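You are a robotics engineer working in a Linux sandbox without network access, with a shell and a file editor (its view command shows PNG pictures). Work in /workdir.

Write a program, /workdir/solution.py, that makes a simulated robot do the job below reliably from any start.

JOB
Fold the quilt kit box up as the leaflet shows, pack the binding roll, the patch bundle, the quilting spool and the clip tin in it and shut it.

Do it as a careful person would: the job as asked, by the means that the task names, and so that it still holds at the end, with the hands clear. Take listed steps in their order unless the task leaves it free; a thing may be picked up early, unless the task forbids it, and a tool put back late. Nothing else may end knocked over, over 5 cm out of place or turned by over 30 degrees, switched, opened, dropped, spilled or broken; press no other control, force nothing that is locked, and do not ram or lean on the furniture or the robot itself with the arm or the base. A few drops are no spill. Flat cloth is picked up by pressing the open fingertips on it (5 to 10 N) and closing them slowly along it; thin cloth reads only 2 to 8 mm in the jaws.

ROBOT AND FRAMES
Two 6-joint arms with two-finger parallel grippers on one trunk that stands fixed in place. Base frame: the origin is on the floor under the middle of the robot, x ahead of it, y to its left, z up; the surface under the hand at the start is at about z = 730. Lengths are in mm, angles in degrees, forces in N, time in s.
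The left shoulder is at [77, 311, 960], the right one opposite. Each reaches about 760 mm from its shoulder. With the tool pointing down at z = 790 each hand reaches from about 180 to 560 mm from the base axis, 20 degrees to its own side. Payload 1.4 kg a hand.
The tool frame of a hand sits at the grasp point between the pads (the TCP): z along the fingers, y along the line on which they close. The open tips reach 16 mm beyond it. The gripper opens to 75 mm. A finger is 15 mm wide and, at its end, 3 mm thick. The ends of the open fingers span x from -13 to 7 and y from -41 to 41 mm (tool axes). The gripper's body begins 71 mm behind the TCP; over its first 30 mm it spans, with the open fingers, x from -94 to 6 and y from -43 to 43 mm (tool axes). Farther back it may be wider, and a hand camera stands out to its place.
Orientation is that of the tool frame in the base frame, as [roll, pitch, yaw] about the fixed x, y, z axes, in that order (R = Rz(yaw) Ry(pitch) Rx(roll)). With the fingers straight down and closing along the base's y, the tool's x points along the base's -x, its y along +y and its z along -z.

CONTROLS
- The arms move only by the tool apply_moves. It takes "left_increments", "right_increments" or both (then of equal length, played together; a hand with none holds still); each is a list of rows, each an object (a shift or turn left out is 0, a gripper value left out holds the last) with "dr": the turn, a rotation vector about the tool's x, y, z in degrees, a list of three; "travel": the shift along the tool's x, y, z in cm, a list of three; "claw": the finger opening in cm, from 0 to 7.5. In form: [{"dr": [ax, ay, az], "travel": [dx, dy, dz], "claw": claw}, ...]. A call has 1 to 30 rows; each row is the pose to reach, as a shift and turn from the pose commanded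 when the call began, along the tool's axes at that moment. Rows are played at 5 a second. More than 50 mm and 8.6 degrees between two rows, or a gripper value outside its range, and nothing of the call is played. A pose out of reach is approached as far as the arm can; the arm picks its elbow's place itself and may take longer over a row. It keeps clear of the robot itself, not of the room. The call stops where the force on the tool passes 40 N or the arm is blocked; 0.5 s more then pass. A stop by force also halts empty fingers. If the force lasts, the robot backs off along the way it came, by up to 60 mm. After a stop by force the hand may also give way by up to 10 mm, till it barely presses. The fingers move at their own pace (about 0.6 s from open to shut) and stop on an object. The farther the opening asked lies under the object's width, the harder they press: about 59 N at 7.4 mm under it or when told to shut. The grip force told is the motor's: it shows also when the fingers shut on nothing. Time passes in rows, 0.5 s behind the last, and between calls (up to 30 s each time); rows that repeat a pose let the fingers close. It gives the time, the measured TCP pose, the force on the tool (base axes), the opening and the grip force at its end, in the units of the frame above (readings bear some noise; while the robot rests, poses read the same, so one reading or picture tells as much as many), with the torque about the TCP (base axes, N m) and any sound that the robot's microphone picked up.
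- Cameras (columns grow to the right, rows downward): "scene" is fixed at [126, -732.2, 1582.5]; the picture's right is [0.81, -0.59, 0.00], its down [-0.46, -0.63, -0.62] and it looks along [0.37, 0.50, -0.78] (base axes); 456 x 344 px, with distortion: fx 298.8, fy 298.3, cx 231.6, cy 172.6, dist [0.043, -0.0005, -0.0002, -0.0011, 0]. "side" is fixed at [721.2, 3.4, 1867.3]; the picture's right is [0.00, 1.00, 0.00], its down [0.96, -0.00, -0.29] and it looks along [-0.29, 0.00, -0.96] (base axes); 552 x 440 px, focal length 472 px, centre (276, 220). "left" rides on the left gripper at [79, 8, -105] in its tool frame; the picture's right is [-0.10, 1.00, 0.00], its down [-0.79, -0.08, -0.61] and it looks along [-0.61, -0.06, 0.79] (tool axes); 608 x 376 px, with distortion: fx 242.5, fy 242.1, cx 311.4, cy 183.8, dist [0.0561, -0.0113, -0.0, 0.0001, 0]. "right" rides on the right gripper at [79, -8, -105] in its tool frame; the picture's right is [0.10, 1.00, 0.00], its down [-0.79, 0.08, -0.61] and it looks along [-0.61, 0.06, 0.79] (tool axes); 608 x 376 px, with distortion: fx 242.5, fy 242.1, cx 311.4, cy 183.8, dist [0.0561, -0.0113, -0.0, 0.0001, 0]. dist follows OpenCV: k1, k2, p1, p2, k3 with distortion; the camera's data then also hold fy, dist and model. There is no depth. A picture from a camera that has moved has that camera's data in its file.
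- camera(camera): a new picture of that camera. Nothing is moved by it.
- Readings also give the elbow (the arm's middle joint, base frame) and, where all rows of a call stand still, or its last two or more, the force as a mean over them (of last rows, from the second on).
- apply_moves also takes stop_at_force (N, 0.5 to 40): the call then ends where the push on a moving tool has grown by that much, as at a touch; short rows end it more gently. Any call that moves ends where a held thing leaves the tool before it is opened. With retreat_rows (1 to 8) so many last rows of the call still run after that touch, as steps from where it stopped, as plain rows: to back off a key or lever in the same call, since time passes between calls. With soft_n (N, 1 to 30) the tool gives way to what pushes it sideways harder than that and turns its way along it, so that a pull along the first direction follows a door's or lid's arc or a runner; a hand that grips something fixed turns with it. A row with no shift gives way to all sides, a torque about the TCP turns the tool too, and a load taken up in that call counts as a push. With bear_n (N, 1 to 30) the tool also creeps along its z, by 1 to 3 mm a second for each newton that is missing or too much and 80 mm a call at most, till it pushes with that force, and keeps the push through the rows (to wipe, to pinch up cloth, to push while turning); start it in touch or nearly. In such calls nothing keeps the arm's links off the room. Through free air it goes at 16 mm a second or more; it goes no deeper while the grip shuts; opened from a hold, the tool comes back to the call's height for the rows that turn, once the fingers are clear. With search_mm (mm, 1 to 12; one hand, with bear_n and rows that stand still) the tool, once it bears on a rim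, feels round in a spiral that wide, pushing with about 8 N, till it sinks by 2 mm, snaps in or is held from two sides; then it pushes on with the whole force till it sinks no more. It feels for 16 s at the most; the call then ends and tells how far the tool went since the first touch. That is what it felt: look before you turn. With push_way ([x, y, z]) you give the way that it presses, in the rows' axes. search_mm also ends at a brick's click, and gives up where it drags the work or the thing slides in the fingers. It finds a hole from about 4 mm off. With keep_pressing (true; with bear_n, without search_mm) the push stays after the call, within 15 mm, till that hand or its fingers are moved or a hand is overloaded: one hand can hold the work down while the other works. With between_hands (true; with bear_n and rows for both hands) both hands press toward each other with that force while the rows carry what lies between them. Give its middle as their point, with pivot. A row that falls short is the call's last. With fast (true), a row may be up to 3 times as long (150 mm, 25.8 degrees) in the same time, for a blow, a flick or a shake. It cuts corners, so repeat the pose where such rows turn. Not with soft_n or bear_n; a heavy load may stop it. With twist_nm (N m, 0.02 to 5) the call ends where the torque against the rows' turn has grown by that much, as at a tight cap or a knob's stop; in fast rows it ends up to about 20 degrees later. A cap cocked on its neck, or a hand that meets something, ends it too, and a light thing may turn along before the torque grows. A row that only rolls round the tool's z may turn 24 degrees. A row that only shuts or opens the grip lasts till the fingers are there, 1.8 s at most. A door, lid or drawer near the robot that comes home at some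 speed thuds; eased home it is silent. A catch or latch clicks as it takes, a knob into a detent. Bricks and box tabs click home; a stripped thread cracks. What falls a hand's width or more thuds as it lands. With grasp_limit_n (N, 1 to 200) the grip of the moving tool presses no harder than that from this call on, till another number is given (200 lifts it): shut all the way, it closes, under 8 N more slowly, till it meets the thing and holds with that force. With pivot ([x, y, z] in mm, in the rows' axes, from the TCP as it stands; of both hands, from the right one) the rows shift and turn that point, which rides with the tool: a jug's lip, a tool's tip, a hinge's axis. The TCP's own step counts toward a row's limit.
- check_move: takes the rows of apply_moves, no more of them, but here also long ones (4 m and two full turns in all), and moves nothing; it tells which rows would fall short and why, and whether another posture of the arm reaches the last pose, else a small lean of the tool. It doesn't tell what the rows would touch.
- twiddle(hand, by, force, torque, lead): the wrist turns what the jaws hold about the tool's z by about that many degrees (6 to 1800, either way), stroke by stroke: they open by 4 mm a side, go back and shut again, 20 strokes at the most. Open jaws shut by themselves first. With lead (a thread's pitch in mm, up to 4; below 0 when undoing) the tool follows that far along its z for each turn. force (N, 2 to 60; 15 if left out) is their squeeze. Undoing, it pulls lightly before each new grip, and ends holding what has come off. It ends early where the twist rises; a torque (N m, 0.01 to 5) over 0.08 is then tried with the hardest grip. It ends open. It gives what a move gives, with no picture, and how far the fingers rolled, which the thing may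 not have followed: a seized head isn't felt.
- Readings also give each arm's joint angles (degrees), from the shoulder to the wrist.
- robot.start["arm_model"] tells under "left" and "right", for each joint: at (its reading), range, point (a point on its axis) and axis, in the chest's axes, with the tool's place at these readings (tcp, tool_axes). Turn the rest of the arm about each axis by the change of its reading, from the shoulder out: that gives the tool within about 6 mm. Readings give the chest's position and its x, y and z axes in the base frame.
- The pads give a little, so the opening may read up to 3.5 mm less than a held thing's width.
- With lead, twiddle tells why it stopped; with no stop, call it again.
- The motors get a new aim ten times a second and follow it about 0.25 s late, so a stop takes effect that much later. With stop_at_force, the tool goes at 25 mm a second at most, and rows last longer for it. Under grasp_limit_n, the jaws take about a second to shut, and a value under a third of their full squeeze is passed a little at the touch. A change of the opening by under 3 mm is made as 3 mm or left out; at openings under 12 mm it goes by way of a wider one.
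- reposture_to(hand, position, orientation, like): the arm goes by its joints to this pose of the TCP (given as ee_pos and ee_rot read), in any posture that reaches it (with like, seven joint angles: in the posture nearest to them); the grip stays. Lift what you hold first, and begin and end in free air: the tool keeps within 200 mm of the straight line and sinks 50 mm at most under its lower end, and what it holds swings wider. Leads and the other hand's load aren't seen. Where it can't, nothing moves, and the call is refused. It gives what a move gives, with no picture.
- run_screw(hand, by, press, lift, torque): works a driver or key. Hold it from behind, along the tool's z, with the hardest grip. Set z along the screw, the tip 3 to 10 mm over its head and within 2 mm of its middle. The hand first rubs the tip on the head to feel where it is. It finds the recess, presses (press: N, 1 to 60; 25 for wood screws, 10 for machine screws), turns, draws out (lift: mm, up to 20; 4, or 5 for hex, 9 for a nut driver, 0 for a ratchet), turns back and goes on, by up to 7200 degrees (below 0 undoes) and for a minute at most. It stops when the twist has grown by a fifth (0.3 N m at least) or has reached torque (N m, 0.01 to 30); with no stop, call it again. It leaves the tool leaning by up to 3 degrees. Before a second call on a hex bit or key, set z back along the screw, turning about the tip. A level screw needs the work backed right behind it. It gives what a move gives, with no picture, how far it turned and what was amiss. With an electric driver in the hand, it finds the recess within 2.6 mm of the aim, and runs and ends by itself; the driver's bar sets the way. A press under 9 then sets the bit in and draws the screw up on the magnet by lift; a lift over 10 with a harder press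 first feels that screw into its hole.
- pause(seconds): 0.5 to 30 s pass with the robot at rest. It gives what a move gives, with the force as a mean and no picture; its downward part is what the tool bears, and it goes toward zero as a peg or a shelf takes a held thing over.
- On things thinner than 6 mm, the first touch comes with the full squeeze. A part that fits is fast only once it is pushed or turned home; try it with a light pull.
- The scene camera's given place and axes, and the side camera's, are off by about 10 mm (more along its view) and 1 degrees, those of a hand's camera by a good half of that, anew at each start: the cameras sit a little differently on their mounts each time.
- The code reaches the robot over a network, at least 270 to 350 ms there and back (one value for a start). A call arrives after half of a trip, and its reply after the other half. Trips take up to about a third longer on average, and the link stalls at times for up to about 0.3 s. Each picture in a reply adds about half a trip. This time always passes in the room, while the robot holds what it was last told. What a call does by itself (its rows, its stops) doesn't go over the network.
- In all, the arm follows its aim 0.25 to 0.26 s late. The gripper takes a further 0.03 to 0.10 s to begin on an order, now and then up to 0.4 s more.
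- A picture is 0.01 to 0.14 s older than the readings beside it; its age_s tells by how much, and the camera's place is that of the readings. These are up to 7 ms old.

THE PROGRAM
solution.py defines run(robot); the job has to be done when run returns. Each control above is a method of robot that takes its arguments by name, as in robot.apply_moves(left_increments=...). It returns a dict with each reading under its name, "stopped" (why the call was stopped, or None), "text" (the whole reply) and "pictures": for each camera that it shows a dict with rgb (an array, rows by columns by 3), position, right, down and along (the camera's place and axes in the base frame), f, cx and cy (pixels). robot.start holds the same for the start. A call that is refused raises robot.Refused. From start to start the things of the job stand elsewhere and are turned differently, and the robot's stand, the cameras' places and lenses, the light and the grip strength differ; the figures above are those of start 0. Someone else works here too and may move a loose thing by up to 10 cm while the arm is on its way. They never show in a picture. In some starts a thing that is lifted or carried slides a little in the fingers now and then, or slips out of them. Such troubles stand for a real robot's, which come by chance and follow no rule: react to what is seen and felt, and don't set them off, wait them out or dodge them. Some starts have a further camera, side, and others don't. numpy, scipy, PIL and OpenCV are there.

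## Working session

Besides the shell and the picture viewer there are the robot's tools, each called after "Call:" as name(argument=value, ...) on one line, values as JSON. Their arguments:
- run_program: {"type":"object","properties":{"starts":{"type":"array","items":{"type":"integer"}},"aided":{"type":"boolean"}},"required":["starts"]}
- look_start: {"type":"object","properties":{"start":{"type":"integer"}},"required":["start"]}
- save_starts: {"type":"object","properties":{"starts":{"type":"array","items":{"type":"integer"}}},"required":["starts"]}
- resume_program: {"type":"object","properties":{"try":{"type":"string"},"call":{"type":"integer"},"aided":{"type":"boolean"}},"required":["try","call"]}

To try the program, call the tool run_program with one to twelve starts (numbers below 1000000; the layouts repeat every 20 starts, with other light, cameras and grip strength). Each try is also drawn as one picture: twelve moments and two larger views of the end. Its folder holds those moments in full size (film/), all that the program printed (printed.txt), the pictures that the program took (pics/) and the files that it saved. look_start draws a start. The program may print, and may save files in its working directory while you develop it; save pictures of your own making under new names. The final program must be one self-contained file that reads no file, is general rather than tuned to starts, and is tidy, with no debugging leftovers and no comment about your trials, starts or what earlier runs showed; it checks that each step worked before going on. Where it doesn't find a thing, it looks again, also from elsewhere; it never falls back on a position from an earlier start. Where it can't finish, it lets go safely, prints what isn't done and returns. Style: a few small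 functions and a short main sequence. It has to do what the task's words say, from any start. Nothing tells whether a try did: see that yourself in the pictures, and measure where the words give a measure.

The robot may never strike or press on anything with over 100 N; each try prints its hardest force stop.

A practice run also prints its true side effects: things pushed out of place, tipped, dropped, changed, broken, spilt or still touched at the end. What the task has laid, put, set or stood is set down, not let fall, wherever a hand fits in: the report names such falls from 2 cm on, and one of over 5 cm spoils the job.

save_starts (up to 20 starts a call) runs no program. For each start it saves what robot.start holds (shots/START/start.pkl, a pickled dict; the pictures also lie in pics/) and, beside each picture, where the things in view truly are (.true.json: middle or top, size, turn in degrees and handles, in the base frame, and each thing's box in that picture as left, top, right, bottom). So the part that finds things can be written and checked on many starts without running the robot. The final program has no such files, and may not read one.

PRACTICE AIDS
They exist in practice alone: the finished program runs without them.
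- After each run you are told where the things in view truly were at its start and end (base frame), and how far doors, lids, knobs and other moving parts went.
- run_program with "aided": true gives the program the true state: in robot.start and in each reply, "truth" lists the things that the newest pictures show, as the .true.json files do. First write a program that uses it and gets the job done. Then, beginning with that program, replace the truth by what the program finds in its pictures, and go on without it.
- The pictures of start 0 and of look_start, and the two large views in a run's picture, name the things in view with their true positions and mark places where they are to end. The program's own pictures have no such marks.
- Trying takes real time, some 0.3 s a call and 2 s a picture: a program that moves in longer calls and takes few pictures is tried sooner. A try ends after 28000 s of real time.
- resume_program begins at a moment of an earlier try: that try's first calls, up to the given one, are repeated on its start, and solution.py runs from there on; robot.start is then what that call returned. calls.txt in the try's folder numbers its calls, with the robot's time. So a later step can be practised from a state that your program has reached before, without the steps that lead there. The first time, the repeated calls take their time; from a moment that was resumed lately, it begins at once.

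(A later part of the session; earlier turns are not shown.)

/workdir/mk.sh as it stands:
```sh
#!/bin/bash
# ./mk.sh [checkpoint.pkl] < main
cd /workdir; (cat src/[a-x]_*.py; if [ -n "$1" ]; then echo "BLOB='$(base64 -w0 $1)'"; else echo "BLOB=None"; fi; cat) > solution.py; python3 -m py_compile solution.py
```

```bash
cd /workdir && cat src/d_fold.py src/e_walls.py
```

```text
# ---- Folding flaps and ears ----

WIDTH = {'side': 50.5, 'wing': 42.6, 'tuck': 43, 'inner': 46.9}


class Failed(Exception):
    """A step that could not be done."""


class Crease:
    """Tool poses about a crease that lies on the table: one finger inside it, the other beyond its flap."""

    def __init__(self, box, flap, along, hand):
        _, point, out = CREASES[flap]
        self.out, self.hand = box.way(out), hand
        self.axis = np.cross(self.out, Z)
        self.point = box(*point) + CARD * Z + along * self.axis
        self.width = WIDTH[flap.strip('+-')]

    def axes(self, roll):
        y = self.hand * self.out
        return rot(self.axis * roll) @ np.c_[np.cross(Z, y), y, -Z]

    def inner_tip(self, opening):
        return TIP - self.hand * opening / 2 * Y

    def spot(self, angle, r):
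        """A point on the flap's outer face when it stands at an angle."""
        return self.point - CARD / 2 * Z + rot(self.axis * angle) @ (r * self.out - CARD / 2 * Z)

    def most_roll(self, arm, p, at, most):
        return next((roll for roll in range(most, 10, -2) if arm.solve(p, self.axes(roll), at)[1] > 3), 10)


def travel(arm, p, R, over=90, at=TIP, **options):
    """Go up, across and to the place above a point."""
    p0, R0 = arm.aim(at)
    up = max(TABLE + over - p0[2], 0) * Z
    arm.move((p0 + up, R0), (A([p[0], p[1], max(TABLE + over, p[2])]), R), at=at, step=45, turn=7.5,
             free=True, **options)
    arm.restart()


def carries(arm):
    return arm.opening > 15 and arm.squeeze > 8


def hover(arm, p, R, over=90):
    """Travel to a place to look from, with the fingers wide open unless they carry a thing."""
    travel(arm, p, R, over, **({} if carries(arm) else {'claw': 75, 'grasp_limit_n': 200}))


def park(arm):
    travel(arm, A([260, -430 * SIGN[arm.side], 930]), tool(0), 170)


def survey(world, arm, views):
    """Look at the box from several sides, which also shows how the arm and its camera are off."""
    for place, R in views:
        hover(arm, in_reach(world.box(*place)), R, 110)
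        if not world.look(arm):
            find_again(world, arm)


def review(world, arm, place=(-60, -120, 190), R=tool(0), guesses=()):
    """Look at the box from above, and once more if it was not where the hand expected it."""
    for _ in range(2):
        before = world.box
        hover(arm, before(*place), R)
        world.loosen()
        if not world.look(arm, guesses=guesses):
            find_again(world, arm, guesses)
        elif norm(world.box.centre - before.centre) < 15:
            return


def fold(world, creases, how, *details):
    """Fold creases in the given way, and again those that a look then finds well short of their angle."""
    place = (0, CREASES[creases[0]][1][1] - 70, 260 if 'back' in creases else 170)
    before, wanted = world.box.angle, {}
    for _ in range(4):
        how(world, creases, *details)
        for name in creases:
            wanted[name] = world.box.angle[name]
            world.expect(name, wanted[name], 6)
        review(world, world.right, place, tool(60),
               [{name: angle} for name in wanted for angle in np.linspace(before[name], 0.45 * wanted[name], 4)])
        creases = [name for name, angle in wanted.items() if world.box.angle[name] < angle - 15]
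        print('short of', creases, [round(world.box.angle[name]) for name in wanted])
        if not creases:
            return
    raise Failed('it does not stay folded at ' + ', '.join(creases))


def aim_at(world, arm, flap, along, hand):
    """Hover over a crease with open fingers, and look till the box is found where the hand expects it."""
    for _ in range(4):
        c = Crease(world.box, flap, along, hand)
        travel(arm, c.point, c.axes(-3), 70, c.inner_tip(c.width + 11), claw=c.width + 11, grasp_limit_n=200)
        world.loosen()
        if not world.look(arm):
            find_again(world, arm)
        elif norm(Crease(world.box, flap, along, hand).point - c.point) < 20:
            return Crease(world.box, flap, along, hand)
    raise Failed('the box does not stay in sight')


def in_reach(p):
    return np.clip(p, [290, -480, TABLE], [440, 480, TABLE + 300])


def find_again(world, arm, guesses=()):
    """Search the table for the box, from one high place after another."""
    views = {'right': ((-90, 0, 0), (-60, -110, 0), (-40, 70, -30)), 'left': ((-70, 170, -45), (-20, 200, -80))}
    for x, y, yaw in views[arm.side]:
        hover(arm, in_reach(world.box(x, y, 200)), tool(yaw))
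        if world.look(arm, True, guesses):
            return
    raise Failed('the box is not to be seen')


def pinch(arm, c):
    """Press one fingertip on a flap's root and close the other on its edge."""
    wide, root = c.width + 11, c.point - 4 * c.out
    arm.move((root + 8 * Z, c.axes(-3)), at=c.inner_tip(wide), step=20, free=True)
    arm.settle()
    arm.move((root, c.axes(-3)), (root, c.axes(-3), -20 * Z), at=c.inner_tip(wide), step=3)
    arm.move((root, c.axes(-3), -21 * Z - 4.5 * c.out), at=c.inner_tip(c.width), claw=c.width - 24, hold=6,
             grasp_limit_n=15)
    state(arm, 'pinch', c.inner_tip(arm.opening))


def tip_up(arm, c, most):
    """Roll the hand about the pinched flap's root, and let the flap go."""
    wide, root, push = c.width + 11, c.point - 4 * c.out, arm.push
    for roll in np.linspace(0, c.most_roll(arm, root, c.inner_tip(arm.opening), most), 4)[1:]:
        if not arm.move((root, c.axes(roll), push), at=c.inner_tip(arm.opening), turn=3, hold=0):
            break
    state(arm, f'roll {roll:.0f}', c.inner_tip(arm.opening))
    arm.move((root, arm.aim()[1], push / 3, wide), (root + 10 * Z, c.axes(0), 0, wide), at=c.inner_tip, hold=0,
             grasp_limit_n=200)


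def clamp(arm, c, angle):
    """Shut on a half raised flap, rising so that its edge stays put on the pad."""
    deep, root, R = c.width * sin(min(angle, 42)) - 5, c.point - 2 * c.out, c.axes(0)

    def stop(a, more=0):
        return root + (c.width * sin(a) - deep) * Z, R, -Z * (not more), deep * cos(a) / sin(a) + more

    wide = c.width * cos(angle) + 17
    arm.move((stop(angle)[0] + 7 * Z, R, 0, wide), at=c.inner_tip, step=20, free=True)
    arm.settle()
    arm.move((stop(angle)[0] - Z, R, 0, wide), stop(angle, 7), *map(stop, np.linspace(angle + 6, atan(deep, 12), 6)),
             at=c.inner_tip, grasp_limit_n=60)
    arm.move(stop(90)[:3], claw=0, step=3, hold=4)
    state(arm, f'clamp {angle:.0f}')
    return 1 < arm.opening < 7


def overbend(arm, c, roll):
    """Keep a flap that is held by its faces bent far over, so that it springs back no farther than upright."""
    hinge = c.point - CARD / 2 * Z
    at = TIP + (arm.pose()[0] - hinge)[2] * Z
    shift = next((d for d in range(0, 80, 5) if arm.solve(hinge + d * c.out, c.axes(roll), at)[1] > 2), 80)
    nearer = hinge + shift * c.out
    arm.move((hinge + Z, c.axes(0)), at=at, step=15, turn=3)
    state(arm, 'dragged', at)
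    arm.move((hinge, c.axes(0.25 * roll), -Z), (nearer, c.axes(0.73 * roll), -2 * Z),
             (nearer, c.axes(roll), -5 * Z), at=at, step=12, turn=4)
    state(arm, f'bend {roll} {norm(nearer-hinge):.0f}', at)
    arm.wait(20)
    state(arm, 'held', at)
    arm.move((nearer + Z, c.axes(roll / 2)), (hinge + 2 * Z, c.axes(roll / 6)), (hinge + Z, c.axes(0)),
             at=at, step=12, turn=5)
    arm.settle(2)
    state(arm, 'back', at)


def lift_flap(world, arm, flap, along, hand, goal):
    """Tip a flap up stroke by stroke till it rests at an angle. Leaves the hand above it."""
    for _ in range(12):
        c = aim_at(world, arm, flap, along, hand)
        angle = world.box.angle[flap]
        if angle > goal:
            return c
        pinch(arm, c)
        tip_up(arm, c, int(min(1.7 * goal + 18 - angle, 48)))
        world.expect(flap, angle + 12)
        goal -= 3 * (angle > goal - 8)
    raise Failed(f'the {flap} does not come up')


def raise_flap(world, flaps, along, hand, goal=None):
    """Lift a flap off the table, take it by its faces, draw the box to a goal by it and bend it over."""
    arm, (flap,) = world.right, flaps
    lifted, roll = (31, 8) if flap == 'tuck' else (41, 62)
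    c = lift_flap(world, arm, flap, along, hand, lifted)
    if clamp(arm, c, np.clip(world.box.angle[flap], 37, 65)):
        world.loosen(to=goal)
        overbend(arm, Crease(world.box, flap, along, hand), roll)
    arm.grip(36)
    let_go(arm, 50)
    state(arm, 'done')
    world.expect(flap, 0.65 * (roll + 75))
    for ear in (name for name, (parent, _, _) in CREASES.items() if parent == flap):
        world.expect(ear, -19, 8)


def slant(arm, points, toward, least, yaw=None, room=12):
    """Tool axes with the tip swung toward a heading, by as little as it takes to reach all the points."""
    yaw = toward - 90 * SIGN[arm.side] if yaw is None else yaw
    options = [tool(yaw, tilt, toward) for tilt in (*range(least, 50, 3), 50)]
    return next((R for R in options if min(arm.solve(p, R)[1] for p in points) > room), options[-1])


def hold(arm, p, R, push=-16 * Z, clear=7):
    """Press on the card with the shut fingers, lightly till it is known to bear them."""
    travel(arm, p, R, claw=0, grasp_limit_n=30)
    arm.move((p + clear * Z, R), step=25, free=True)
    arm.settle(1.5)
    for stops in ([(p, R), (p, R, -3 * Z), (p, R, -7 * Z)], [(p, R, push)]):
        arm.move(*stops, step=4)
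        state(arm, 'hold')
        if norm(arm.pose()[0] - p) > 12:
            raise Failed('the box gives way under the finger')


def let_go(arm, up=90):
    p, R = arm.aim()
    arm.move((p, R), (p + up * Z, R), hold=0)


def fold_ear(world, arm, ear, most, toward, least, yaw=None):
    """Sweep an ear round with the shut fingers, rising so that it does not scrape on the floor of the box."""
    box, (_, point, out) = world.box, CREASES[ear]
    end, hand, middle = out[1], np.sign(point[0]), 97
    start, near = box(hand * 148 + 6, end * 116, 30), box(hand * 133 + 3, end * 119, 24)
    stops = [(box(hand * 112, end * 126, 17), 0)]
    for a in range(0, most + 1, 15):
        r, z = 46 - min(a, 120) / 25, np.interp(a, [0, 60, 75, 120], [16, 25, 25, 15])
        stops.append((box(hand * (middle - r * sin(a)), end * (82 + r * cos(a)), z),
                      box.way([-hand * cos(a), -end * sin(a), 0]) * min(a / 60 + 0.3, 1.5)))
    R = slant(arm, [start - 14 * Z] + [p for p, _ in stops], toward, least, yaw)
    travel(arm, start, R, claw=0, grasp_limit_n=30)
    arm.move((start, R), (near, R), step=15, free=True)
    arm.settle(2)
    world.expect(ear, 0.58 * (most - 13))
    for i in range(0, len(stops), 2):
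        arm.move(*[(p, R, push) for p, push in stops[i:i + 2]], hold=0)
        state(arm, f'{ear} {norm((arm.pose()[0] - arm.aim()[0])[:2]):.0f}')
        if norm((arm.pose()[0] - arm.aim()[0])[:2]) > 24:
            arm.move(arm.pose())
            break
    else:
        arm.move(*[(box(hand * x, end * y, 16), R) for x, y in ((56, 62), (52, 90), (52, 118))], hold=0)
    let_go(arm, 65)
    state(arm, 'up')


def straddle(arm, box, hand):
    """Press one finger on the floor of the box, and hold a side upright with the other."""
    p, R = box(hand * 42, -45, CARD), rot(box.way(20 * X)) @ tool(box.yaw + 90)
    at = lambda opening: TIP + hand * opening / 2 * Y
    travel(arm, p, R, 80, at(75), claw=75, grasp_limit_n=200)
    arm.move((p + 7 * Z, R), at=at, step=25, free=True)
    arm.settle(2)
    arm.move((p, R), (p, R, -20 * Z), at=at, step=4)
    arm.move((p, R, -20 * Z, 54.5), at=at)
    state(arm, 'straddle', at(arm.opening))


def release(arm, hand):
    """Open the straddling fingers and lift them out of the box."""
    at = lambda opening: TIP + hand * opening / 2 * Y
    p, R = arm.aim(at(arm.opening))
    arm.move((p, R, arm.push, 72), (p, R, 0, 72), (p + 75 * Z, R, 0, 72), at=at, hold=0)


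def squeeze(arm, hand, opening):
    """Move the outer one of the straddling fingers, while the inner one keeps pressing."""
    at = lambda opening: TIP + hand * opening / 2 * Y
    arm.move((*arm.aim(at(arm.opening)), arm.push, opening), at=at)


def lead(arm, box, x, R, path, at):
    """Push along a path across the front wall: rows of y, z, the change of the load, and the opening."""
    for y, z, more_y, more_z, opening in path:
        arm.bear(box(x, y, z), R, opening, at=at, more=box.way([0, more_y, more_z]), most=16, hold=0, step=12)
        state(arm, f'want {y:.0f} {z} {arm.push}', at(arm.opening))


# ---- The front wall ----

# The upper fingertip's way over the front wall: y, z, the hand's tilt, its opening, and the load along y and z.
ROLL = [(179, 7, 38, 0, -0.5, 0), (173, 17, 43, 0, -1, 0.8), (165, 29, 48, 0, -1.6, 1.2),
        (156, 40, 50, 0, -2.4, 1.2), (145, 51, 50, 0, -3.2, 0.7), (132, 61, 50, 15, -3.3, 0),
        (117, 70, 50, 35, -3.3, -0.8), (100, 75, 50, 48, -3, -1.5), (83, 77, 52, 49, -2.8, -2),
        (69, 76, 52, 48, -2.8, -2.2), (60, 73, 52, 45, -3.6, -2.4), (55, 69, 47, 44, -3.5, -4),
        (52, 62, 41, 44, -2.5, -6), (52, 53, 37, 43, -2, -6.5), (53, 46, 35, 41, -2, -6.5),
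        (53, 46, 35, 41, -2, -6.5)]


def roll_front(world):
    """Push the front wall up, and keep it so with one finger while the other folds the inner wall over it.

    False if that finger slips off or does not get down.
    """
    arm, box, at = world.left, world.box, lambda opening: TIP + (opening / 2 + 2) * Y
    start, R, load = box(-56, 196, 7), tool(-165, 38, -78), np.zeros(3)
    travel(arm, start, R, claw=0, grasp_limit_n=200)
    for above in (15, 0):
        arm.move((start + above * Z, R), at=at, step=above + 7, free=True)
        arm.settle(1 + above / 10)
    state(arm, 'start', at(0))
    squeeze(world.right, 1, 74)
    deeper = np.interp(box.angle['front'] + box.angle['inner'], [31, 43], [1, 0.89])
    print('rests', box.angle['front'], box.angle['top'], box.angle['inner'])
    for y, z, tilt, opening, *force in ROLL:
        if y > 80:
            y, z = 84 + (y - 84) * deeper, z * deeper
        if y < 80 and world.right.opening > 65:
            squeeze(world.right, 1, 53)
        force = box.way([0, *force]) * (atan(z, y - 84) > box.angle['front'])
        short = arm.bear(box(-56, y, z), tool(-165, tilt, -78), opening, at=at, more=force - load, most=14,
                         hold=0, step=12)
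        load = force
        state(arm, f'want {y:.0f} {z:.0f} {arm.push}', at(arm.opening))
        if norm(short) > 26 or y < 53 and (arm.push[2] > -2 or arm.squeeze > 30):
            return False
    arm.move((arm.pose(at(41))[0], arm.aim()[1], -3 * Z), at=at(41))
    state(arm, 'eased', at(41))
    return True


def back_off(arm):
    """Draw the fingers up off the rolled wall, opening them if it is caught between them."""
    p, R = arm.pose()
    arm.move(*[(p + way, R) for way in A([(0, 3, 8), (0, 15, 35), (0, 60, 70), (40, 170, 110)])],
             claw=arm.opening + 12 * (arm.squeeze > 30))
    state(arm, 'left up')


def take_over(world):
    """Put the right hand's fingers astride the rolled wall, so that the left hand can leave it."""
    arm, before, x = world.right, world.left.pose()[0], 18
    release(arm, 1)
    world.left.wait(0.5)
    world.x[:2] += (world.left.pose()[0] - before)[:2]
    box = world.box
    R, at = rot(box.way(12 * Y)) @ tool(box.yaw, 16, box.yaw + 90), lambda opening: TIP + opening / 2 * Y
    travel(arm, box(x, 55, 90), R, at=at(44), claw=44, grasp_limit_n=200)
    arm.move((box(x, 93, 85), R), (box(x, 93, 70), R), at=at, free=True)
    arm.settle()
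    state(arm, 'over', at(44))
    lead(arm, box, x, R, [(93, 54, 0, -2, 44), (92, 42, 0, -1, 42), (90, 37, 0, 0, 40)], at)
    return arm.pose(at(arm.opening))[0][2] < TABLE + 49


def seat_tabs(world, p, R):
    """Ease and shut the grip on the rolled wall, and draw it down ever harder, till its tabs click."""
    arm, clicks = world.right, world.clicks()
    for force in (8, 8, 14, 22, 26, 30, 30):
        arm.grip(13)
        arm.grip(0, 20)
        if arm.opening < 6.5:
            break
        arm.move((p, R, -force * Z), hold=force // 3, claw=0, grasp_limit_n=23)
        state(arm, f'press {force}')
        arm.move((p, R, -Z))
        if world.clicks() > clicks:
            return True
    return False


def lock_front(world):
    """Close the rolled wall in the right hand, and press it down with the left till its tabs are in their slots."""
    left, right, box = world.left, world.right, world.box
    R, Q = tool(box.yaw, -12), tool(-165, 46, -86)
    lead(right, box, 18, R, [(86, 24, 0, 0, 33), (86, 22, 0, 1, 27), (86, 22, 0, 1, 20), (86, 22, 0, 1, 13)],
         lambda opening: TIP + opening / 2 * Y)
    right.grip(0, 20)
    state(right, 'shut')
    p = right.pose()[0]
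    right.move((p, R, -6 * Z))
    ridge = A([p[0], p[1], TABLE + 54])
    beside = ridge + box.way([max(-86, 318 - ridge[0]), -14, -2])
    hold(left, beside, Q, -23 * Z, 20)
    right.move((p, R, -Z))
    seated = seat_tabs(world, p, R)
    let_go(left, 20)
    left.move((beside + box.way([0, 104, 62]), Q))
    leave_wall(right)
    if seated:
        hold(right, ridge - box.way([18, 1, 0]), tool(box.yaw + 75), -29 * Z)
        right.wait(8)
        state(right, 'ridge')
        let_go(right, 30)
    return seated
```

```bash
cd /workdir && cat src/f_lid.py src/g_pack.py
```

```text
# ---- The back wall and the lid ----

FORK = 35  # the opening with which one finger rests on the lid and the other on its tuck


def take_wall(arm, box, x, lean):
    """Grip the doubled front wall by its faces."""
    p, R = box(x, 81, 22), tool(box.yaw, lean)
    travel(arm, p, R, claw=40, grasp_limit_n=200)
    arm.move((p, R), free=True)
    arm.settle()
    arm.move((p, R, 0, 14), (p, R, 0, 0), hold=4, grasp_limit_n=22)
    arm.grip(0, 22)
    state(arm, 'wall')
    return 6.5 < arm.opening < 13


def leave_wall(arm):
    arm.move((*arm.pose(), 0, 44))
    let_go(arm, 70)


def shift_box(world, arm, goal, x=0, lean=0):
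    """Draw the box to a place by its front wall, and keep hold of it."""
    for _ in range(3):
        if take_wall(arm, world.box, x, lean):
            arm.move((goal(x, 81, 22), tool(goal.yaw, lean)), step=12, turn=2)
            arm.settle(2)
            world.loosen(to=goal)
            state(arm, 'shifted')
            return
        leave_wall(arm)
        find_again(world, arm)
    raise Failed('the box could not be taken by its front wall')


def flatten_ear(world, hand):
    """Squeeze a back ear against its side wall, so that it springs back no farther than the back wall's crease."""
    arm, box = world.right, world.box
    R, at = rot(box.way(20 * X)) @ tool(box.yaw + 90), lambda opening: TIP - hand * opening / 2 * Y

    def stops(*rows):
        return [(box(hand * x, y, z), R, 0, opening) for x, y, z, opening in rows]

    for behind, opening in ((-135, 52), (-165, 36), (-165, 30)):
        travel(arm, box(hand * 110, behind, 24), R, at=at(opening), claw=opening, grasp_limit_n=200)
        arm.move(*stops((110, behind, 24, opening)), at=at, free=True)
        arm.settle()
        for stop in stops((110, -90, 24, 55), (109, -68, 24, 50), (100, -58, 24, 32), (96, -54, 24, 18)):
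            arm.move(stop, at=at, step=12)
        arm.move(stops((95, -54, 24, 0))[0][:2], at=at(9), claw=0, hold=6, grasp_limit_n=15)
        state(arm, 'ear', at(arm.opening))
        doubled = arm.opening > 1.5 * CARD
        arm.move(*stops((106, -62, 24, 48), (108, -100, 40, 48), (108, -110, 80, 48)), at=at, grasp_limit_n=200)
        state(arm, 'ear', at(arm.opening))
        if doubled:
            return world.expect('back ear' + '-+'[hand > 0], 90, 3)
    raise Failed('a back ear stays in the way of the back wall')


def on_wing(box, angle, r=28):
    """Place and axes of a hand that grips the far wing, when the back wall and the lid are raised by an angle."""
    R, p = box.frames(back=angle, lid=0, **{'wing+': 91})['wing+']
    return p + R @ [88.9 + r, -225, 0], rot(box.way((20 - 0.5 * angle) * X)) @ tool(box.yaw + 90)


def raise_lid(world):
    """Swing the back wall and the lid upright by a wing, which turns between the pads."""
    arm, start, at = world.right, max(world.box.angle['back'], 0), TIP - 8 * Z
    travel(arm, *on_wing(world.box, start, 78), claw=46, grasp_limit_n=200)
    world.loosen(4)
    world.look(arm)
    box = world.box
    arm.move(on_wing(box, start, 65), on_wing(box, start), at=at, free=True)
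    arm.settle()
    arm.move((*on_wing(box, start), 0, 24), at=at)
    arm.grip(0, 15)
    state(arm, 'wing', at)
    if 1 < arm.opening < 7:
        for angle in np.linspace(start + 8, 96, 9):
            arm.bear(*on_wing(box, angle), at=at, most=4, hold=0)
            state(arm, f'lid {angle}', at)
        for angle in (75, 55, 40):
            arm.move(on_wing(box, angle), at=at, hold=0)
            state(arm, f'lid {angle}', at)
    arm.grip(70)
    arm.move(on_wing(box, 40, 90), at=at)
    state(arm, 'off')
    world.expect('back', 32)
    world.expect('lid', 0, 10)


def on_lid(box, angle):
    """Place and axes of a fingertip behind the lid when that has swung by an angle."""
    R, p = box.frames(back=min(angle, 89), lid=max(angle - 89, 0))['lid']
    lean = np.interp(angle, [30, 80, 115, 135], [8, 35, 35, 25])
    slope = max(angle, 110 - lean)
    edge = p + R @ [0, -293, -CARD / 2]
    return edge + box.way([0, 35 * cos(slope), -35 * sin(slope)]), tool(box.yaw, lean, box.yaw + 90)


def on_tuck(box, rise, bend):
    """A point on the tuck's outer face, by how the lid rises and how the tuck is bent."""
    r = np.interp(bend, [54, 102], [35, 31])
    y = -84.2 + 157.2 * cos(rise) + r * cos(bend - rise) + CARD / 2 * sin(bend - rise)
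    return box(0, y, 51.6 + 157.2 * sin(rise) - r * sin(bend - rise) + CARD / 2 * cos(bend - rise))


def swing_lid(arm, box):
    """Push the lid over from behind till its wings are inside the walls."""
    start = box.angle['back'] + box.angle['lid']
    p, R = on_lid(box, start)
    travel(arm, p - box.way(30 * Y), R, 210, claw=0, grasp_limit_n=30)
    arm.move((p - box.way(30 * Y), R), free=True)
    for angle in [*np.linspace(start, 125, 7), 134, 142, 150]:
        short = arm.bear(*on_lid(box, angle), most=6, hold=0)
        state(arm, f'shut {angle:.0f} {short} {arm.push}')
        if norm(short) > 18:
            raise Failed('the lid is stuck')


def back_up(arm, box):
    """Stand the open fingers on the table behind the box."""
    p, R = box(0, -95, 3), tool(box.yaw + 90, 30)
    arm.move((arm.pose()[0] + box.way([0, -25, 25]), arm.aim()[1]), (box(0, -135, 110), R), claw=70)
    arm.move((box(0, -125, 15), R), (p + 6 * Z, R), free=True)
    arm.settle(1.5)
    arm.move((p, R), (p, R, -14 * Z), step=4)
    state(arm, 'back')


def lead_tuck(arm, box, R):
    """Bend the tuck with one fingertip while the other keeps the lid down, and lower it behind the front wall.

    False if it does not bend or lands on the wall.
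    """
    at = TIP + FORK / 2 * Y
    for rise, bend, more in ((27, 78, 2.5), (27, 93, 2), (26, 102, 0.5), (25, 102, 0), (21, 102, -0.5),
                             (17, 102, -0.5), (12, 100, 0)):
        short = arm.bear(on_tuck(box, rise, bend), R, at=at, more=box.way(-more * Y), step=8)
        state(arm, f'tuck {rise} {bend} {short} {arm.push}', at)
        if bend > 80 and short @ box.way(-Y) > 4.5:
            return False
    return True


def press_lid(arm, box):
    """Swing the lower finger clear of the front wall, and press the lid down flush with the upper one."""
    at, R, force = lambda opening: TIP - opening / 2 * Y, tool(box.yaw, 25, box.yaw - 90), 2
    p = arm.pose(at(arm.opening))[0]
    arm.move((p, R, -force * Z, FORK), (p, R, -force * Z, 56), at=at, turn=4)
    state(arm, 'clear', at(56))
    for z in (70, 60, 54, 52, 52, 52):
        arm.move((A([*p[:2], TABLE + z]) + box.way(3 * Y), R, box.way([0, force / 3, -force])), at=at, step=8)
        state(arm, f'press {arm.push}', at(56))
        height = arm.pose(at(56))[0][2] - TABLE
        force = np.clip(force + (height - z) / 4, 0, 14)
        if height < 53.5:
            arm.wait(25)
            state(arm, 'down', at(56))
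            return True
    return False


def rest_on_tuck(arm, box, R):
    """Lay the forked fingers over the edge between the lid and its tuck."""
    arm.move((on_tuck(box, 31, 54), R, 0, FORK), (on_tuck(box, 27, 63), R, -1.3 * Z, FORK),
             at=lambda opening: TIP + opening / 2 * Y, step=8)
    state(arm, 'on tuck', TIP + FORK / 2 * Y)


def steady_box(world):
    """Find the box, and press on its front wall with the left hand, which leans clear of the lid. Gives its axes."""
    for _ in range(3):
        review(world, world.left, (-20, 130, 110), tool(world.box.yaw - 20, 40, world.box.yaw - 85))
        box = world.box
        R = tool(box.yaw, 48, box.yaw - 90)
        with suppress(Failed):
            hold(world.left, box(0, 77, 54), R, box.way([0, -3, -20]))
            return R
    raise Failed('the box could not be held by its front wall')


def push_shut(world):
    """Push the lid over, lead its tuck in behind the front wall and press it. True if it is felt to go down."""
    R = steady_box(world)
    left, right, box = world.left, world.right, world.box
    swing_lid(right, box)
    left.move(left.aim(), (box(0, 125, 85), R), hold=0)
    left.move((box(0, 120, 140), R), (on_tuck(box, 35, 54), R), at=TIP + FORK / 2 * Y, claw=FORK)
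    rest_on_tuck(left, box, R)
    back_up(right, box)
    for shift in (0, 5, -4, 9, -8):
        aimed = Box(box(0, shift, 0), box.yaw)
        if shift:
            rest_on_tuck(left, aimed, R)
        down = lead_tuck(left, aimed, R) and press_lid(left, aimed)
        if down:
            break
    let_go(left, 60)
    right.move(right.aim(), (box(0, -135, 30), right.aim()[1]), (box(0, -170, 150), right.aim()[1]))
    return down


def shut_lid(world):
    """Shut the box, and see from above that its lid lies flush with the wings inside."""
    least = 174 if push_shut(world) else 178
    park(world.left)
    for crease, angle, doubt in (('back', 88, 3), ('lid', 91, 10), ('tuck', 87, 5)):
        world.expect(crease, angle, doubt)
    review(world, world.right, (0, -100, 250), tool(60),
           [{'lid': 78}, {'lid': 55, 'tuck': 50}, {'back': 55, 'lid': 45, 'tuck': 50}, {'wing-': -15}, {'wing+': -15}])
    angle = world.box.angle
    if angle['back'] + angle['lid'] < least or min(angle['wing-'], angle['wing+']) < 70:
        raise Failed('the lid is not shut flush')


# ---- Packing ----

# Where each thing goes in the box, and the places, turns and tilts from which the left hand looks for them.
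SPOTS = {'spool': (35, -35), 'roll': (-37, -36), 'bundle': (37, 24), 'tin': (-38, 26)}
LOOKOUTS = [((420, 300, 940), -90, 20), ((420, 170, 940), -90, 20), ((420, 420, 930), -75, 20),
            ((390, 150, 930), -10, 25), ((330, 30, 920), -60, 20)]


def view(world, arm):
    """A picture from a hand, and the things found in it, each with how far its outline misses."""
    picture = arm.picture()
    scene = Scene(picture, *world.camera(arm, picture, world.x))
    things = {name: found for name in SIZES for found in [scene.find(name)] if found}
    shown(things)
    return scene, things


def spot_things(world, wanted):
    """Look from one place after another till the wanted things have been seen well. Gives all that were seen."""
    best = {}
    for place, yaw, tilt in LOOKOUTS:
        hover(world.left, A(place), tool(yaw, tilt), 110)
        for name, found in view(world, world.left)[1].items():
            best[name] = min(found, best.get(name, found), key=lambda pair: pair[1])
        if all(name in best and best[name][1] < 4 for name in wanted):
            break
    return {name: thing for name, (thing, _) in best.items()}


def free_limit(world):
    """The y up to which the table is free of the things and their board."""
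    for place, yaw, tilt in (((350, 150, 960), -30, 15), *LOOKOUTS):
        hover(world.left, A(place), tool(yaw, tilt), 110)
        scene, things = view(world, world.left)
        outlines = [thing.outline() for thing, miss in things.values() if miss < 5]
        if len(outlines) > 1:
            board, places = scene.patch('board', TABLE + BOARD)[1], np.vstack(outlines)
            places = np.vstack([places, board[norm(board[:, None] - places[::4]).min(1) < 80]])
            print('limit', places[:, 1].min())
            return places[:, 1].min()
    raise Failed('the things to pack are not to be seen')


def grip_point(thing, lean):
    """The point between the fingers that is to lie in the middle of a thing."""
    return TIP - (thing.height / 2 - 4 - lean / 10) / cos(lean) * Z


def choose_grip(arm, thing, things):
    """The turn and lean of a hand that reaches a thing with its fingers clear of the others."""
    middle, span, options = thing.middle, thing.width / 2 + 12, []
    others = [other.outline() for other in things.values() if other.name != thing.name]
    for yaw in (thing.yaw + np.arange(90, 450, {'bundle': 90, 'tin': 180}.get(thing.name, 15)) + 180) % 360 - 180:
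        for lean in (22, 31, 12, 2):
            R = tool(yaw, lean)
            room = min(arm.solve(middle - back * R[:, 2], R)[1] for back in (0, 70))
            fingers = A([middle + x * heading(yaw) + y * R[:, 1] for x in (-18, 14) for y in (-span, span)])
            clear = min([20] + [norm((other[:, None] - fingers)[..., :2]).min() for other in others])
            nearest = min((middle + R @ part)[0] for part in ([100, 0, -140], [-90, 0, -100]))
            strain = 2 * max(12 - room, 0) + max(205 - nearest, 0) + abs(yaw + 60) / 30 + abs(lean - 22) / 2
            options.append((clear - strain, yaw, lean))
    for _, yaw, lean in sorted(options, reverse=True)[:8]:
        (p0, R0), R = arm.aim(), tool(yaw, lean)
        if arm.reaches((p0 + 20 * Z, between(R0, R, 0.5)), (middle - 70 * R[:, 2], R), (thing.foot, R)):
            return yaw, lean
        print('no grip', yaw, lean)
    return max(options)[1:]


def approach(world, name, things):
    """Bring the open hand close over a thing, following it if it is moved. Gives the hand's turn and lean."""
    arm = world.left

    def stays():
        before, seen = things[name], view(world, arm)[1]
        things.update({key: found for key, (found, miss) in seen.items() if miss < 3 or key == name})
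        return name in seen and norm(things[name].foot - before.foot) < 15

    for _ in range(5):
        R = tool(*choose_grip(arm, things[name], things))
        travel(arm, things[name].middle - 70 * R[:, 2], R, 75, claw=75, grasp_limit_n=200)
        if stays():
            thing = things[name]
            yaw, lean = choose_grip(arm, thing, things)
            R = tool(yaw, lean)
            arm.move(*[(thing.middle - back * R[:, 2], R) for back in (70, 38)], at=grip_point(thing, lean), free=True)
            arm.settle(1.5)
            if stays():
                return yaw, lean
    return None


def clear_hand(arm):
    """Set down what a hand carries, let go and lift it."""
    p, R = arm.pose()
    if carries(arm):
        arm.move((A([*p[:2], TABLE + 5]), R), stop_at_force=12)
    if arm.pose()[0][2] < TABLE + 130:
        arm.move((*arm.pose(), 0, arm.opening + 14), grasp_limit_n=200)
        let_go(arm)


def pick(world, name, things):
    """Take a thing. Gives the hand's lean if it is held."""
    arm, grip = world.left, approach(world, name, things)
    if not grip:
        return None
    thing, R = things[name], tool(*grip)
    at = grip_point(thing, grip[1])
    arm.move((thing.middle - 34 * R[:, 2], R), at=at, claw=min(thing.width + 22, 73))
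    if arm.move((thing.middle, R), at=at, step=12):
        state(arm, f'down {grip}', at)
        arm.grip(0, 16)
    arm.move((thing.middle + 25 * Z, R), at=at, step=12)
    state(arm, 'gripped', at)
    if holds(arm, thing):
        return grip[1]
    clear_hand(arm)
    return None


def holds(arm, thing):
    return thing.width - 12 < arm.opening < thing.width + 9


def put(world, thing, lean):
    """Set a thing, which was taken with this lean of the hand, down on its spot in the box."""
    arm, at = world.left, grip_point(thing, lean)
    review(world, arm, (-10, 130, 150), tool(world.box.yaw - 85, 20))
    box = world.box
    middle = box(*SPOTS[thing.name], CARD + thing.height / 2)
    R = slant(arm, [middle, middle + 65 * Z], box.yaw - 90, lean, box.yaw - 90, room=4)
    travel(arm, middle, R, 72 + thing.height / 2, at)
    if not holds(arm, thing):
        return
    arm.move((middle + 14 * Z, R), at=at, step=20, free=True)
    arm.settle(1.5)
    arm.move((middle, R), (middle, R, -3 * Z), at=at, step=4)
    state(arm, 'set', at)
    arm.move((arm.pose(at)[0], R), at=at)
    arm.grip(thing.width + 14)
    let_go(arm, 80)


def inside(box, things):
    """The names of those things that stand in the box."""
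    turn = rot(box.yaw * Z)
    return {name for name, thing in things.items() if (abs((thing.foot - box.centre) @ turn)[:2] < 78).all()}


def packed(world):
    """The names of the things that are seen inside the box."""
    box = world.box
    hover(world.left, box(-45, 135, 185), tool(box.yaw - 60, 20), 110)
    return inside(box, {name: thing for name, (thing, _) in view(world, world.left)[1].items()})


def pack(world):
    """Put the things in the box, and again those that are then not seen in it."""
    done = set()
    for _ in range(4):
        left = [name for name in SPOTS if name not in done]
        things = spot_things(world, left)
        for name in left:
            lean = name in things and name not in inside(world.box, things) and pick(world, name, things)
            if lean:
                put(world, things.pop(name), lean)
        done = packed(world)
        if len(done) == len(SPOTS):
            return
    raise Failed('not in the box: ' + ', '.join(name for name in SPOTS if name not in done))
```

```bash
cd /workdir && cat src/h_main.py src/x_dev.py fin.py tk.py
```

```text
# ---- The job ----

def make_room(world, arm):
    """Slide the blank away from the robot till the hand gets at its near side."""
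    for _ in range(4):
        lack = 248 - world.box(-125, -20, 0)[0]
        if lack < 4:
            return
        p, R = world.box(20, -70, CARD), tool(80)
        hold(arm, p, R, -8 * Z)
        for force in np.arange(2, 12):
            arm.move((p + lack * X, R, A([force, 0, -8])), step=4)
            state(arm, f'slide {force:.0f}')
            if arm.pose()[0][0] > p[0] + lack - 3:
                break
        arm.move(arm.pose())
        let_go(arm)
        world.x[:2] += lack, 0
        review(world, arm)


def fold_sides(world):
    """Find the blank, draw it to where both hands reach it, and stand its sides up."""
    arm = world.right
    travel(arm, A([300, -300, 950]), tool(0), 170)
    limit = free_limit(world)
    park(world.left)
    find_again(world, arm)
    survey(world, arm, [((-70, -30, 120), tool(75)), ((-30, 60, 110), tool(-70, 25, 10)),
                        ((-50, -70, 110), tool(10, 30, 80)), ((-30, 10, 110), tool(-30, 25, -60))])
    zero()
    make_room(world, arm)
    y = min(-220, max(world.box.centre[1], limit - 220))
    fold(world, ['side-'], raise_flap, -20, 1, Box([368, y], 0))
    fold(world, ['side+'], raise_flap, 5, -1, Box([382, y], 0))


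def sweep_back_ears(world, ears):
    """The left hand holds the box down while the right one turns the ears in."""
    make_room(world, world.right)
    left, p = world.left, world.box(0, 40, CARD)
    hold(left, p, slant(left, [p], -70, 35))
    for ear in ears:
        fold_ear(world, world.right, ear, 120, 90, 15, -70 if '+' in ear else -60)
    let_go(left)
    left.move((world.box(0, 190, 120), left.aim()[1]))


def sweep_front_ears(world, ears):
    """The right hand holds the box and a side while the left one turns its ear in."""
    left, right = world.left, world.right
    make_room(world, right)
    for ear in ears:
        hand, toward, yaw = (1, -55, None) if '+' in ear else (-1, -90, 37)
        straddle(right, world.box, hand)
        fold_ear(world, left, ear, 150, toward, 20, yaw)
        release(right, hand)
    left.move((world.box(0, 260, 130), left.aim()[1]))


def fold_ears(world):
    """Give the inner wall a first bend, so that a finger gets under it later, and turn the four ears in."""
    left, right = world.left, world.right
    lift_flap(world, right, 'inner', -25, 1, 26)
    travel(right, world.box(-20, -200, 130), tool(0))
    survey(world, left, [((-90, 190, 170), tool(-30, 10, -60)), ((-30, 170, 120), tool(30, 30, -70)),
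                         ((-20, 190, 120), tool(-80, 25, -50)), ((-60, 120, 120), tool(0, 35, -90))])
    fold(world, ['back ear+', 'back ear-'], sweep_back_ears)
    fold(world, ['front ear-', 'front ear+'], sweep_front_ears)


def fold_front(world):
    """Stand the front wall up, and roll the inner wall over it till its tabs click into the floor."""
    for _ in range(4):
        straddle(world.right, world.box, 1)
        rolled = roll_front(world)
        held = rolled and take_over(world)
        back_off(world.left)
        mark(world, 'over')
        if held and lock_front(world):
            for crease in ('front', 'top', 'inner', 'side+', 'side-', 'front ear+', 'front ear-'):
                world.expect(crease, 89.5, 0.5)
            review(world, world.right)
            return
        if not rolled:
            release(world.right, 1)
        for crease, angle in (('front', 50), ('top', 5), ('inner', 38)):
            world.expect(crease, angle, 12)
        review(world, world.right, (0, 0, 190), tool(60), [{'front': 10}, {'top': 20, 'inner': 80}])
    raise Failed('the front wall does not lock')


def fold_lid_flaps(world):
    """Draw the box toward the things, and stand the lid's wings and its tuck up."""
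    arm, limit = world.right, free_limit(world)
    park(world.left)
    shift_box(world, arm, Box([np.clip(world.box.centre[0], 360, 370), min(-150, limit - 145)], 0))
    leave_wall(arm)
    for flap, along, hand in (('wing-', 0, -1), ('wing+', 0, 1), ('tuck', 20, -1)):
        fold(world, [flap], raise_flap, along, hand)


def raise_back(world, _, goal):
    left = world.left
    shift_box(world, left, goal, -60, 15)
    left.move((*left.pose(), -8 * Z))
    hover(world.right, world.box(-60, -120, 190), tool(0))
    world.look(world.right)
    flatten_ear(world, -1)
    flatten_ear(world, 1)
    raise_lid(world)
    leave_wall(left)
    travel(left, world.box(0, 200, 130), tool(-30))


def fold_back(world):
    """Draw the box within the left hand's reach, and raise its back wall and lid."""
    goal = Box([np.clip(world.box.centre[0], 364, 370), min(-115, free_limit(world) - 100)], 0)
    fold(world, ['back'], raise_back, goal)
    park(world.right)


STEPS = {'stand the sides up': fold_sides, 'turn the ears in': fold_ears, 'lock the front wall': fold_front,
         'fold the flaps of the lid': fold_lid_flaps, 'raise the back wall': fold_back, 'pack the things': pack,
         'shut the lid': shut_lid}


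def run(robot):
    world = World(robot)
    for done, step in enumerate(STEPS.values()):
        try:
            step(world)
        except (Failed, robot.Refused) as trouble:
            print(f'Stopped: {trouble}. Not done: {", ".join(list(STEPS)[done:])}.')
            for arm in (world.left, world.right):
                with suppress(robot.Refused):
                    clear_hand(arm)
            return
    print('The box is folded, packed and shut.')


import pickle,base64
np.set_printoptions(precision=1,suppress=True,linewidth=170)
LOG=[];TRUTH={}
NAMES={'front wall':'front','wall top':'top','inner wall':'inner','back wall':'back','lid':'lid','lid flap':'tuck'}
for a_,b_ in (('right','-'),('left','+')): NAMES.update({a_+' side':'side'+b_,a_+' front ear':'front ear'+b_,a_+' back ear':'back ear'+b_,a_+' lid wing':'wing'+b_})
def take(o):
    for t in o.get('truth') or []: TRUTH[NAMES.get(t['name'][14:],t['name']) if t['name'].startswith('quilt kit box') else t['name']]=dict(t,time=o.get('clock',0))
def note(arm,cmd):
    o=arm.reply;take(o);LOG.append(dict(side=arm.side,cmd=cmd,goal=arm.goal,o={k:v for k,v in o.items() if k!='pictures'}))
    ex=[l[:150] for l in o['text'].split('\n') if not l.startswith(('clock','left_','right_','chest','left joints','right joints','stops so far'))]
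    if ex: print('!',CALLS[0],arm.side,ex)
def true_box():
    t=TRUTH['quilt kit box'];b=Box(t['centre'],t['yaw']%360-180);ys=[b.yaw]
    for k in CREASES:
        if k in TRUTH:
            e=TRUTH[k];b.angle[k]=e['now']
            if e['time']==t['time'] and k in('side+','side-','front','back','top','inner','lid','tuck'): ys.append((atan(e['axis'][1],e['axis'][0])-b.yaw+45)%90-45+b.yaw)
    b.yaw=np.mean(ys);return b
SAID={}
def angles():
    ch=[k for k in CREASES if k in TRUTH and abs(TRUTH[k]['now']-SAID.get(k,0))>1.5]
    for k in ch: SAID[k]=TRUTH[k]['now']
    return ' '.join(f"{k}={SAID[k]:.0f}" for k in ch)
W=[None];CALLS=[0];DRIFT=[None]
def drift():
    if 'quilt kit box' not in TRUTH: return ''
    b=true_box();return A([*(b.centre[:2]-W[0].x[:2]),b.yaw-W[0].x[2]])-(0 if DRIFT[0] is None else DRIFT[0])
def state(arm,msg='',at=TIP):
    b=W[0].box;Q=rot(-b.yaw*Z)
    print(CALLS[0],msg,arm.side[0],Q@(arm.pose(at)[0]-b.centre),'F',(Q@arm.reply[arm.side+'_force']).round(),'w',arm.opening,'g',round(arm.squeeze),angles(),'d',drift(),TRUTH.get('quilt kit box',{}).get('tilt') or '')
def overlay(w,arm,pic,x,name):
    im=cv2.resize(pic.rgb.clip(0,255).astype('u1')[...,::-1],None,fx=2,fy=2,interpolation=cv2.INTER_CUBIC);e,a=w.camera(arm,pic,x)
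    for u,v in pic.outline(Box(x[:2],x[2],x[3:17]),e,a,1.5)[1]: cv2.circle(im,(int(2*u+1),int(2*v+1)),2,(0,0,255),-1)
    cv2.imwrite(name,im)
def seen(w,arm,pic,r):
    if r is None: print(CALLS[0],'look',arm.side[0],'none');overlay(w,arm,pic,w.x,f'v{CALLS[0]:03d}.jpg');return
    overlay(w,arm,pic,r[0],f'v{CALLS[0]:03d}.jpg')
    off=' '.join(f"{k}={a:.0f}({TRUTH[k]['now']:.0f})" for k,a in zip(CREASES,r[0][3:17]) if k in TRUTH and abs(a-TRUTH[k]['now'])>3)
    old=w.x;w.x=r[0];d=drift();w.x=old
    print(CALLS[0],'look',arm.side[0],int(r[2]),int(r[3]),r[0][:3],'moved',r[0][:3]-old[:3],'d',d,off)
def zero():
    if 'quilt kit box' in TRUTH: DRIFT[0]=None;DRIFT[0]=drift()
def mark(w,name):
    print('MARK',name,CALLS[0]);pickle.dump(dict(x=w.x,P=w.P,g=(w.right.gain,w.left.gain),call=CALLS[0],drift=DRIFT[0],extra=getattr(w,'extra',None),arms=[(a.cmd,a.goal,a.lead,a.push) for a in (w.right,w.left)]),open(f'ck_{name}.pkl','wb'))
def load(w,blob):
    d=pickle.loads(base64.b64decode(blob));w.x,w.P=d['x'],d['P'];w.right.gain,w.left.gain=d['g'];CALLS[0]+=d['call'];DRIFT[0]=d['drift'];w.extra=d.get('extra')
    w.right.error,w.left.error=w.x[17:34],w.x[34:51]
    for a,v in zip((w.right,w.left),d.get('arms',[])): a.cmd,a.goal,a.lead,a.push=v
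class Counting:
    def __init__(s,r): s.r=r;s.start=r.start;s.Refused=r.Refused
    def __getattr__(s,k):
        def f(**kw):
            CALLS[0]+=1;o=getattr(s.r,k)(**kw);take(o);return o
        return f
def run(robot):
    import sys
    out=sys.stdout;sys.stdout=open('out.txt','w');take(robot.start)
    try:
        keep=Arm.restart
        if BLOB and 'arms' in pickle.loads(base64.b64decode(BLOB)): Arm.restart=lambda s:None
        W[0]=w=World(Counting(robot));Arm.restart=keep
        if BLOB: load(w,BLOB)
        main(w)
    except Failed as e: print('FAILED',e);print('FAILED',e,file=out)
    finally: pickle.dump(LOG,open('log.pkl','wb'));sys.stdout.close();sys.stdout=out
def watch(w,n=2,s=5):
    for i in range(n):
        w.robot.pause(seconds=s);w.robot.camera(camera='scene');print('  watch',[TRUTH[k]['now'] for k in('back','lid','tuck','wing-','wing+') if k in TRUTH],w.right.clicks)
LONG={'spool':'quilting spool','roll':'binding roll','bundle':'patch bundle','tin':'clip tin'}
def shown(things):
    o=[]
    for k,(t,m) in things.items():
        T=TRUTH.get(LONG[k]);ref=A([*T['centre'][:2],T['foot_top_z'][0]]) if T else 0
        o.append(f"{k[0]}{(t.foot-ref).round().astype(int).tolist()} {m:.1f}".replace(', ',','))
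    print(CALLS[0],'view',' '.join(o))
def where(w):
    b=true_box();print({k:(((A(TRUTH[n]['centre'])-b.centre)@rot(b.yaw*Z)).round().tolist(),TRUTH[n]['yaw'],TRUTH[n]['tilt']) for k,n in LONG.items() if n in TRUTH})
def steps(w,first=0,last=99):
    for i,f in enumerate(STEPS.values()):
        if first<=i<=last:
            f(w);w.robot.camera(camera='scene');print('DONE',f.__name__,' '.join(f"{k.replace('front ','f').replace('back ','b')}={TRUTH[k]['now']:.0f}" for k in CREASES if k in TRUTH and abs(TRUTH[k]['now'])>2))
            if f is pack: where(w)
            mark(w,str(i+1))
import glob,re
s=''.join(open(f).read() for f in sorted(glob.glob('/workdir/src/[a-h]_*.py')))
out=[l for l in s.split('\n') if not re.match(r"\s*(state\(|note\(|seen\(self|shown\(|mark\(|zero\(\)|print\('(slant|limit|no grip|short of|rests|DBG)|if .*: print\()",l)]
s=re.sub(r'\n{4,}','\n\n\n','\n'.join(out))
open('/workdir/solution.py','w').write(s);compile(s,'solution.py','exec')
print(len(out),'lines; long:',[(i+1,len(l)) for i,l in enumerate(s.split('\n')) if len(l)>120],[l.strip()[:60] for l in out if 'print(' in l])
import glob,re,sys,numpy as np
for f in sorted(sum((glob.glob(f'runs/{a}/out.txt') for a in sys.argv[1:]),[])):
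    A={};o=[];look=[];n=0
    for l in open(f):
        if ' look ' in l:
            m=re.search(r'look l (\d+) .*moved \[(.*?)\] d \[(.*?)\]',l)
            if m and not o: look.append(f"{m[1]}:{float(m[3].split()[1]):.0f}")
            continue
        A.update({k:int(v) for k,v in re.findall(r' (back|lid|tuck)=(-?\d+)',l)})
        m=re.match(r'\d+ (on tuck|tuck \d+ \d+ \[(.*?)\] \[.*?\]) l \[(.*?)\]',l)
        if m:
            n+=m[1]=='on tuck'
            if len(o)<5: o.append(f"{180-A.get('back',90)-A['lid']}/{A['tuck']}"+(f"({float(m[2].split()[1]):.0f})" if m[2] else ''))
    if o: print(f[5:-8].replace('start',''),' '.join(look[-5:]),'|',' '.join(o),'n',n)
```

```bash
cd /workdir && echo 'def main(w): steps(w)' | ./mk.sh && cp -r src src_ctx17 && df -h /workdir | tail -1 && du -sh runs
```

```text
/dev/vda        252G  3.0G   79G   4% /
1.5G	runs
```

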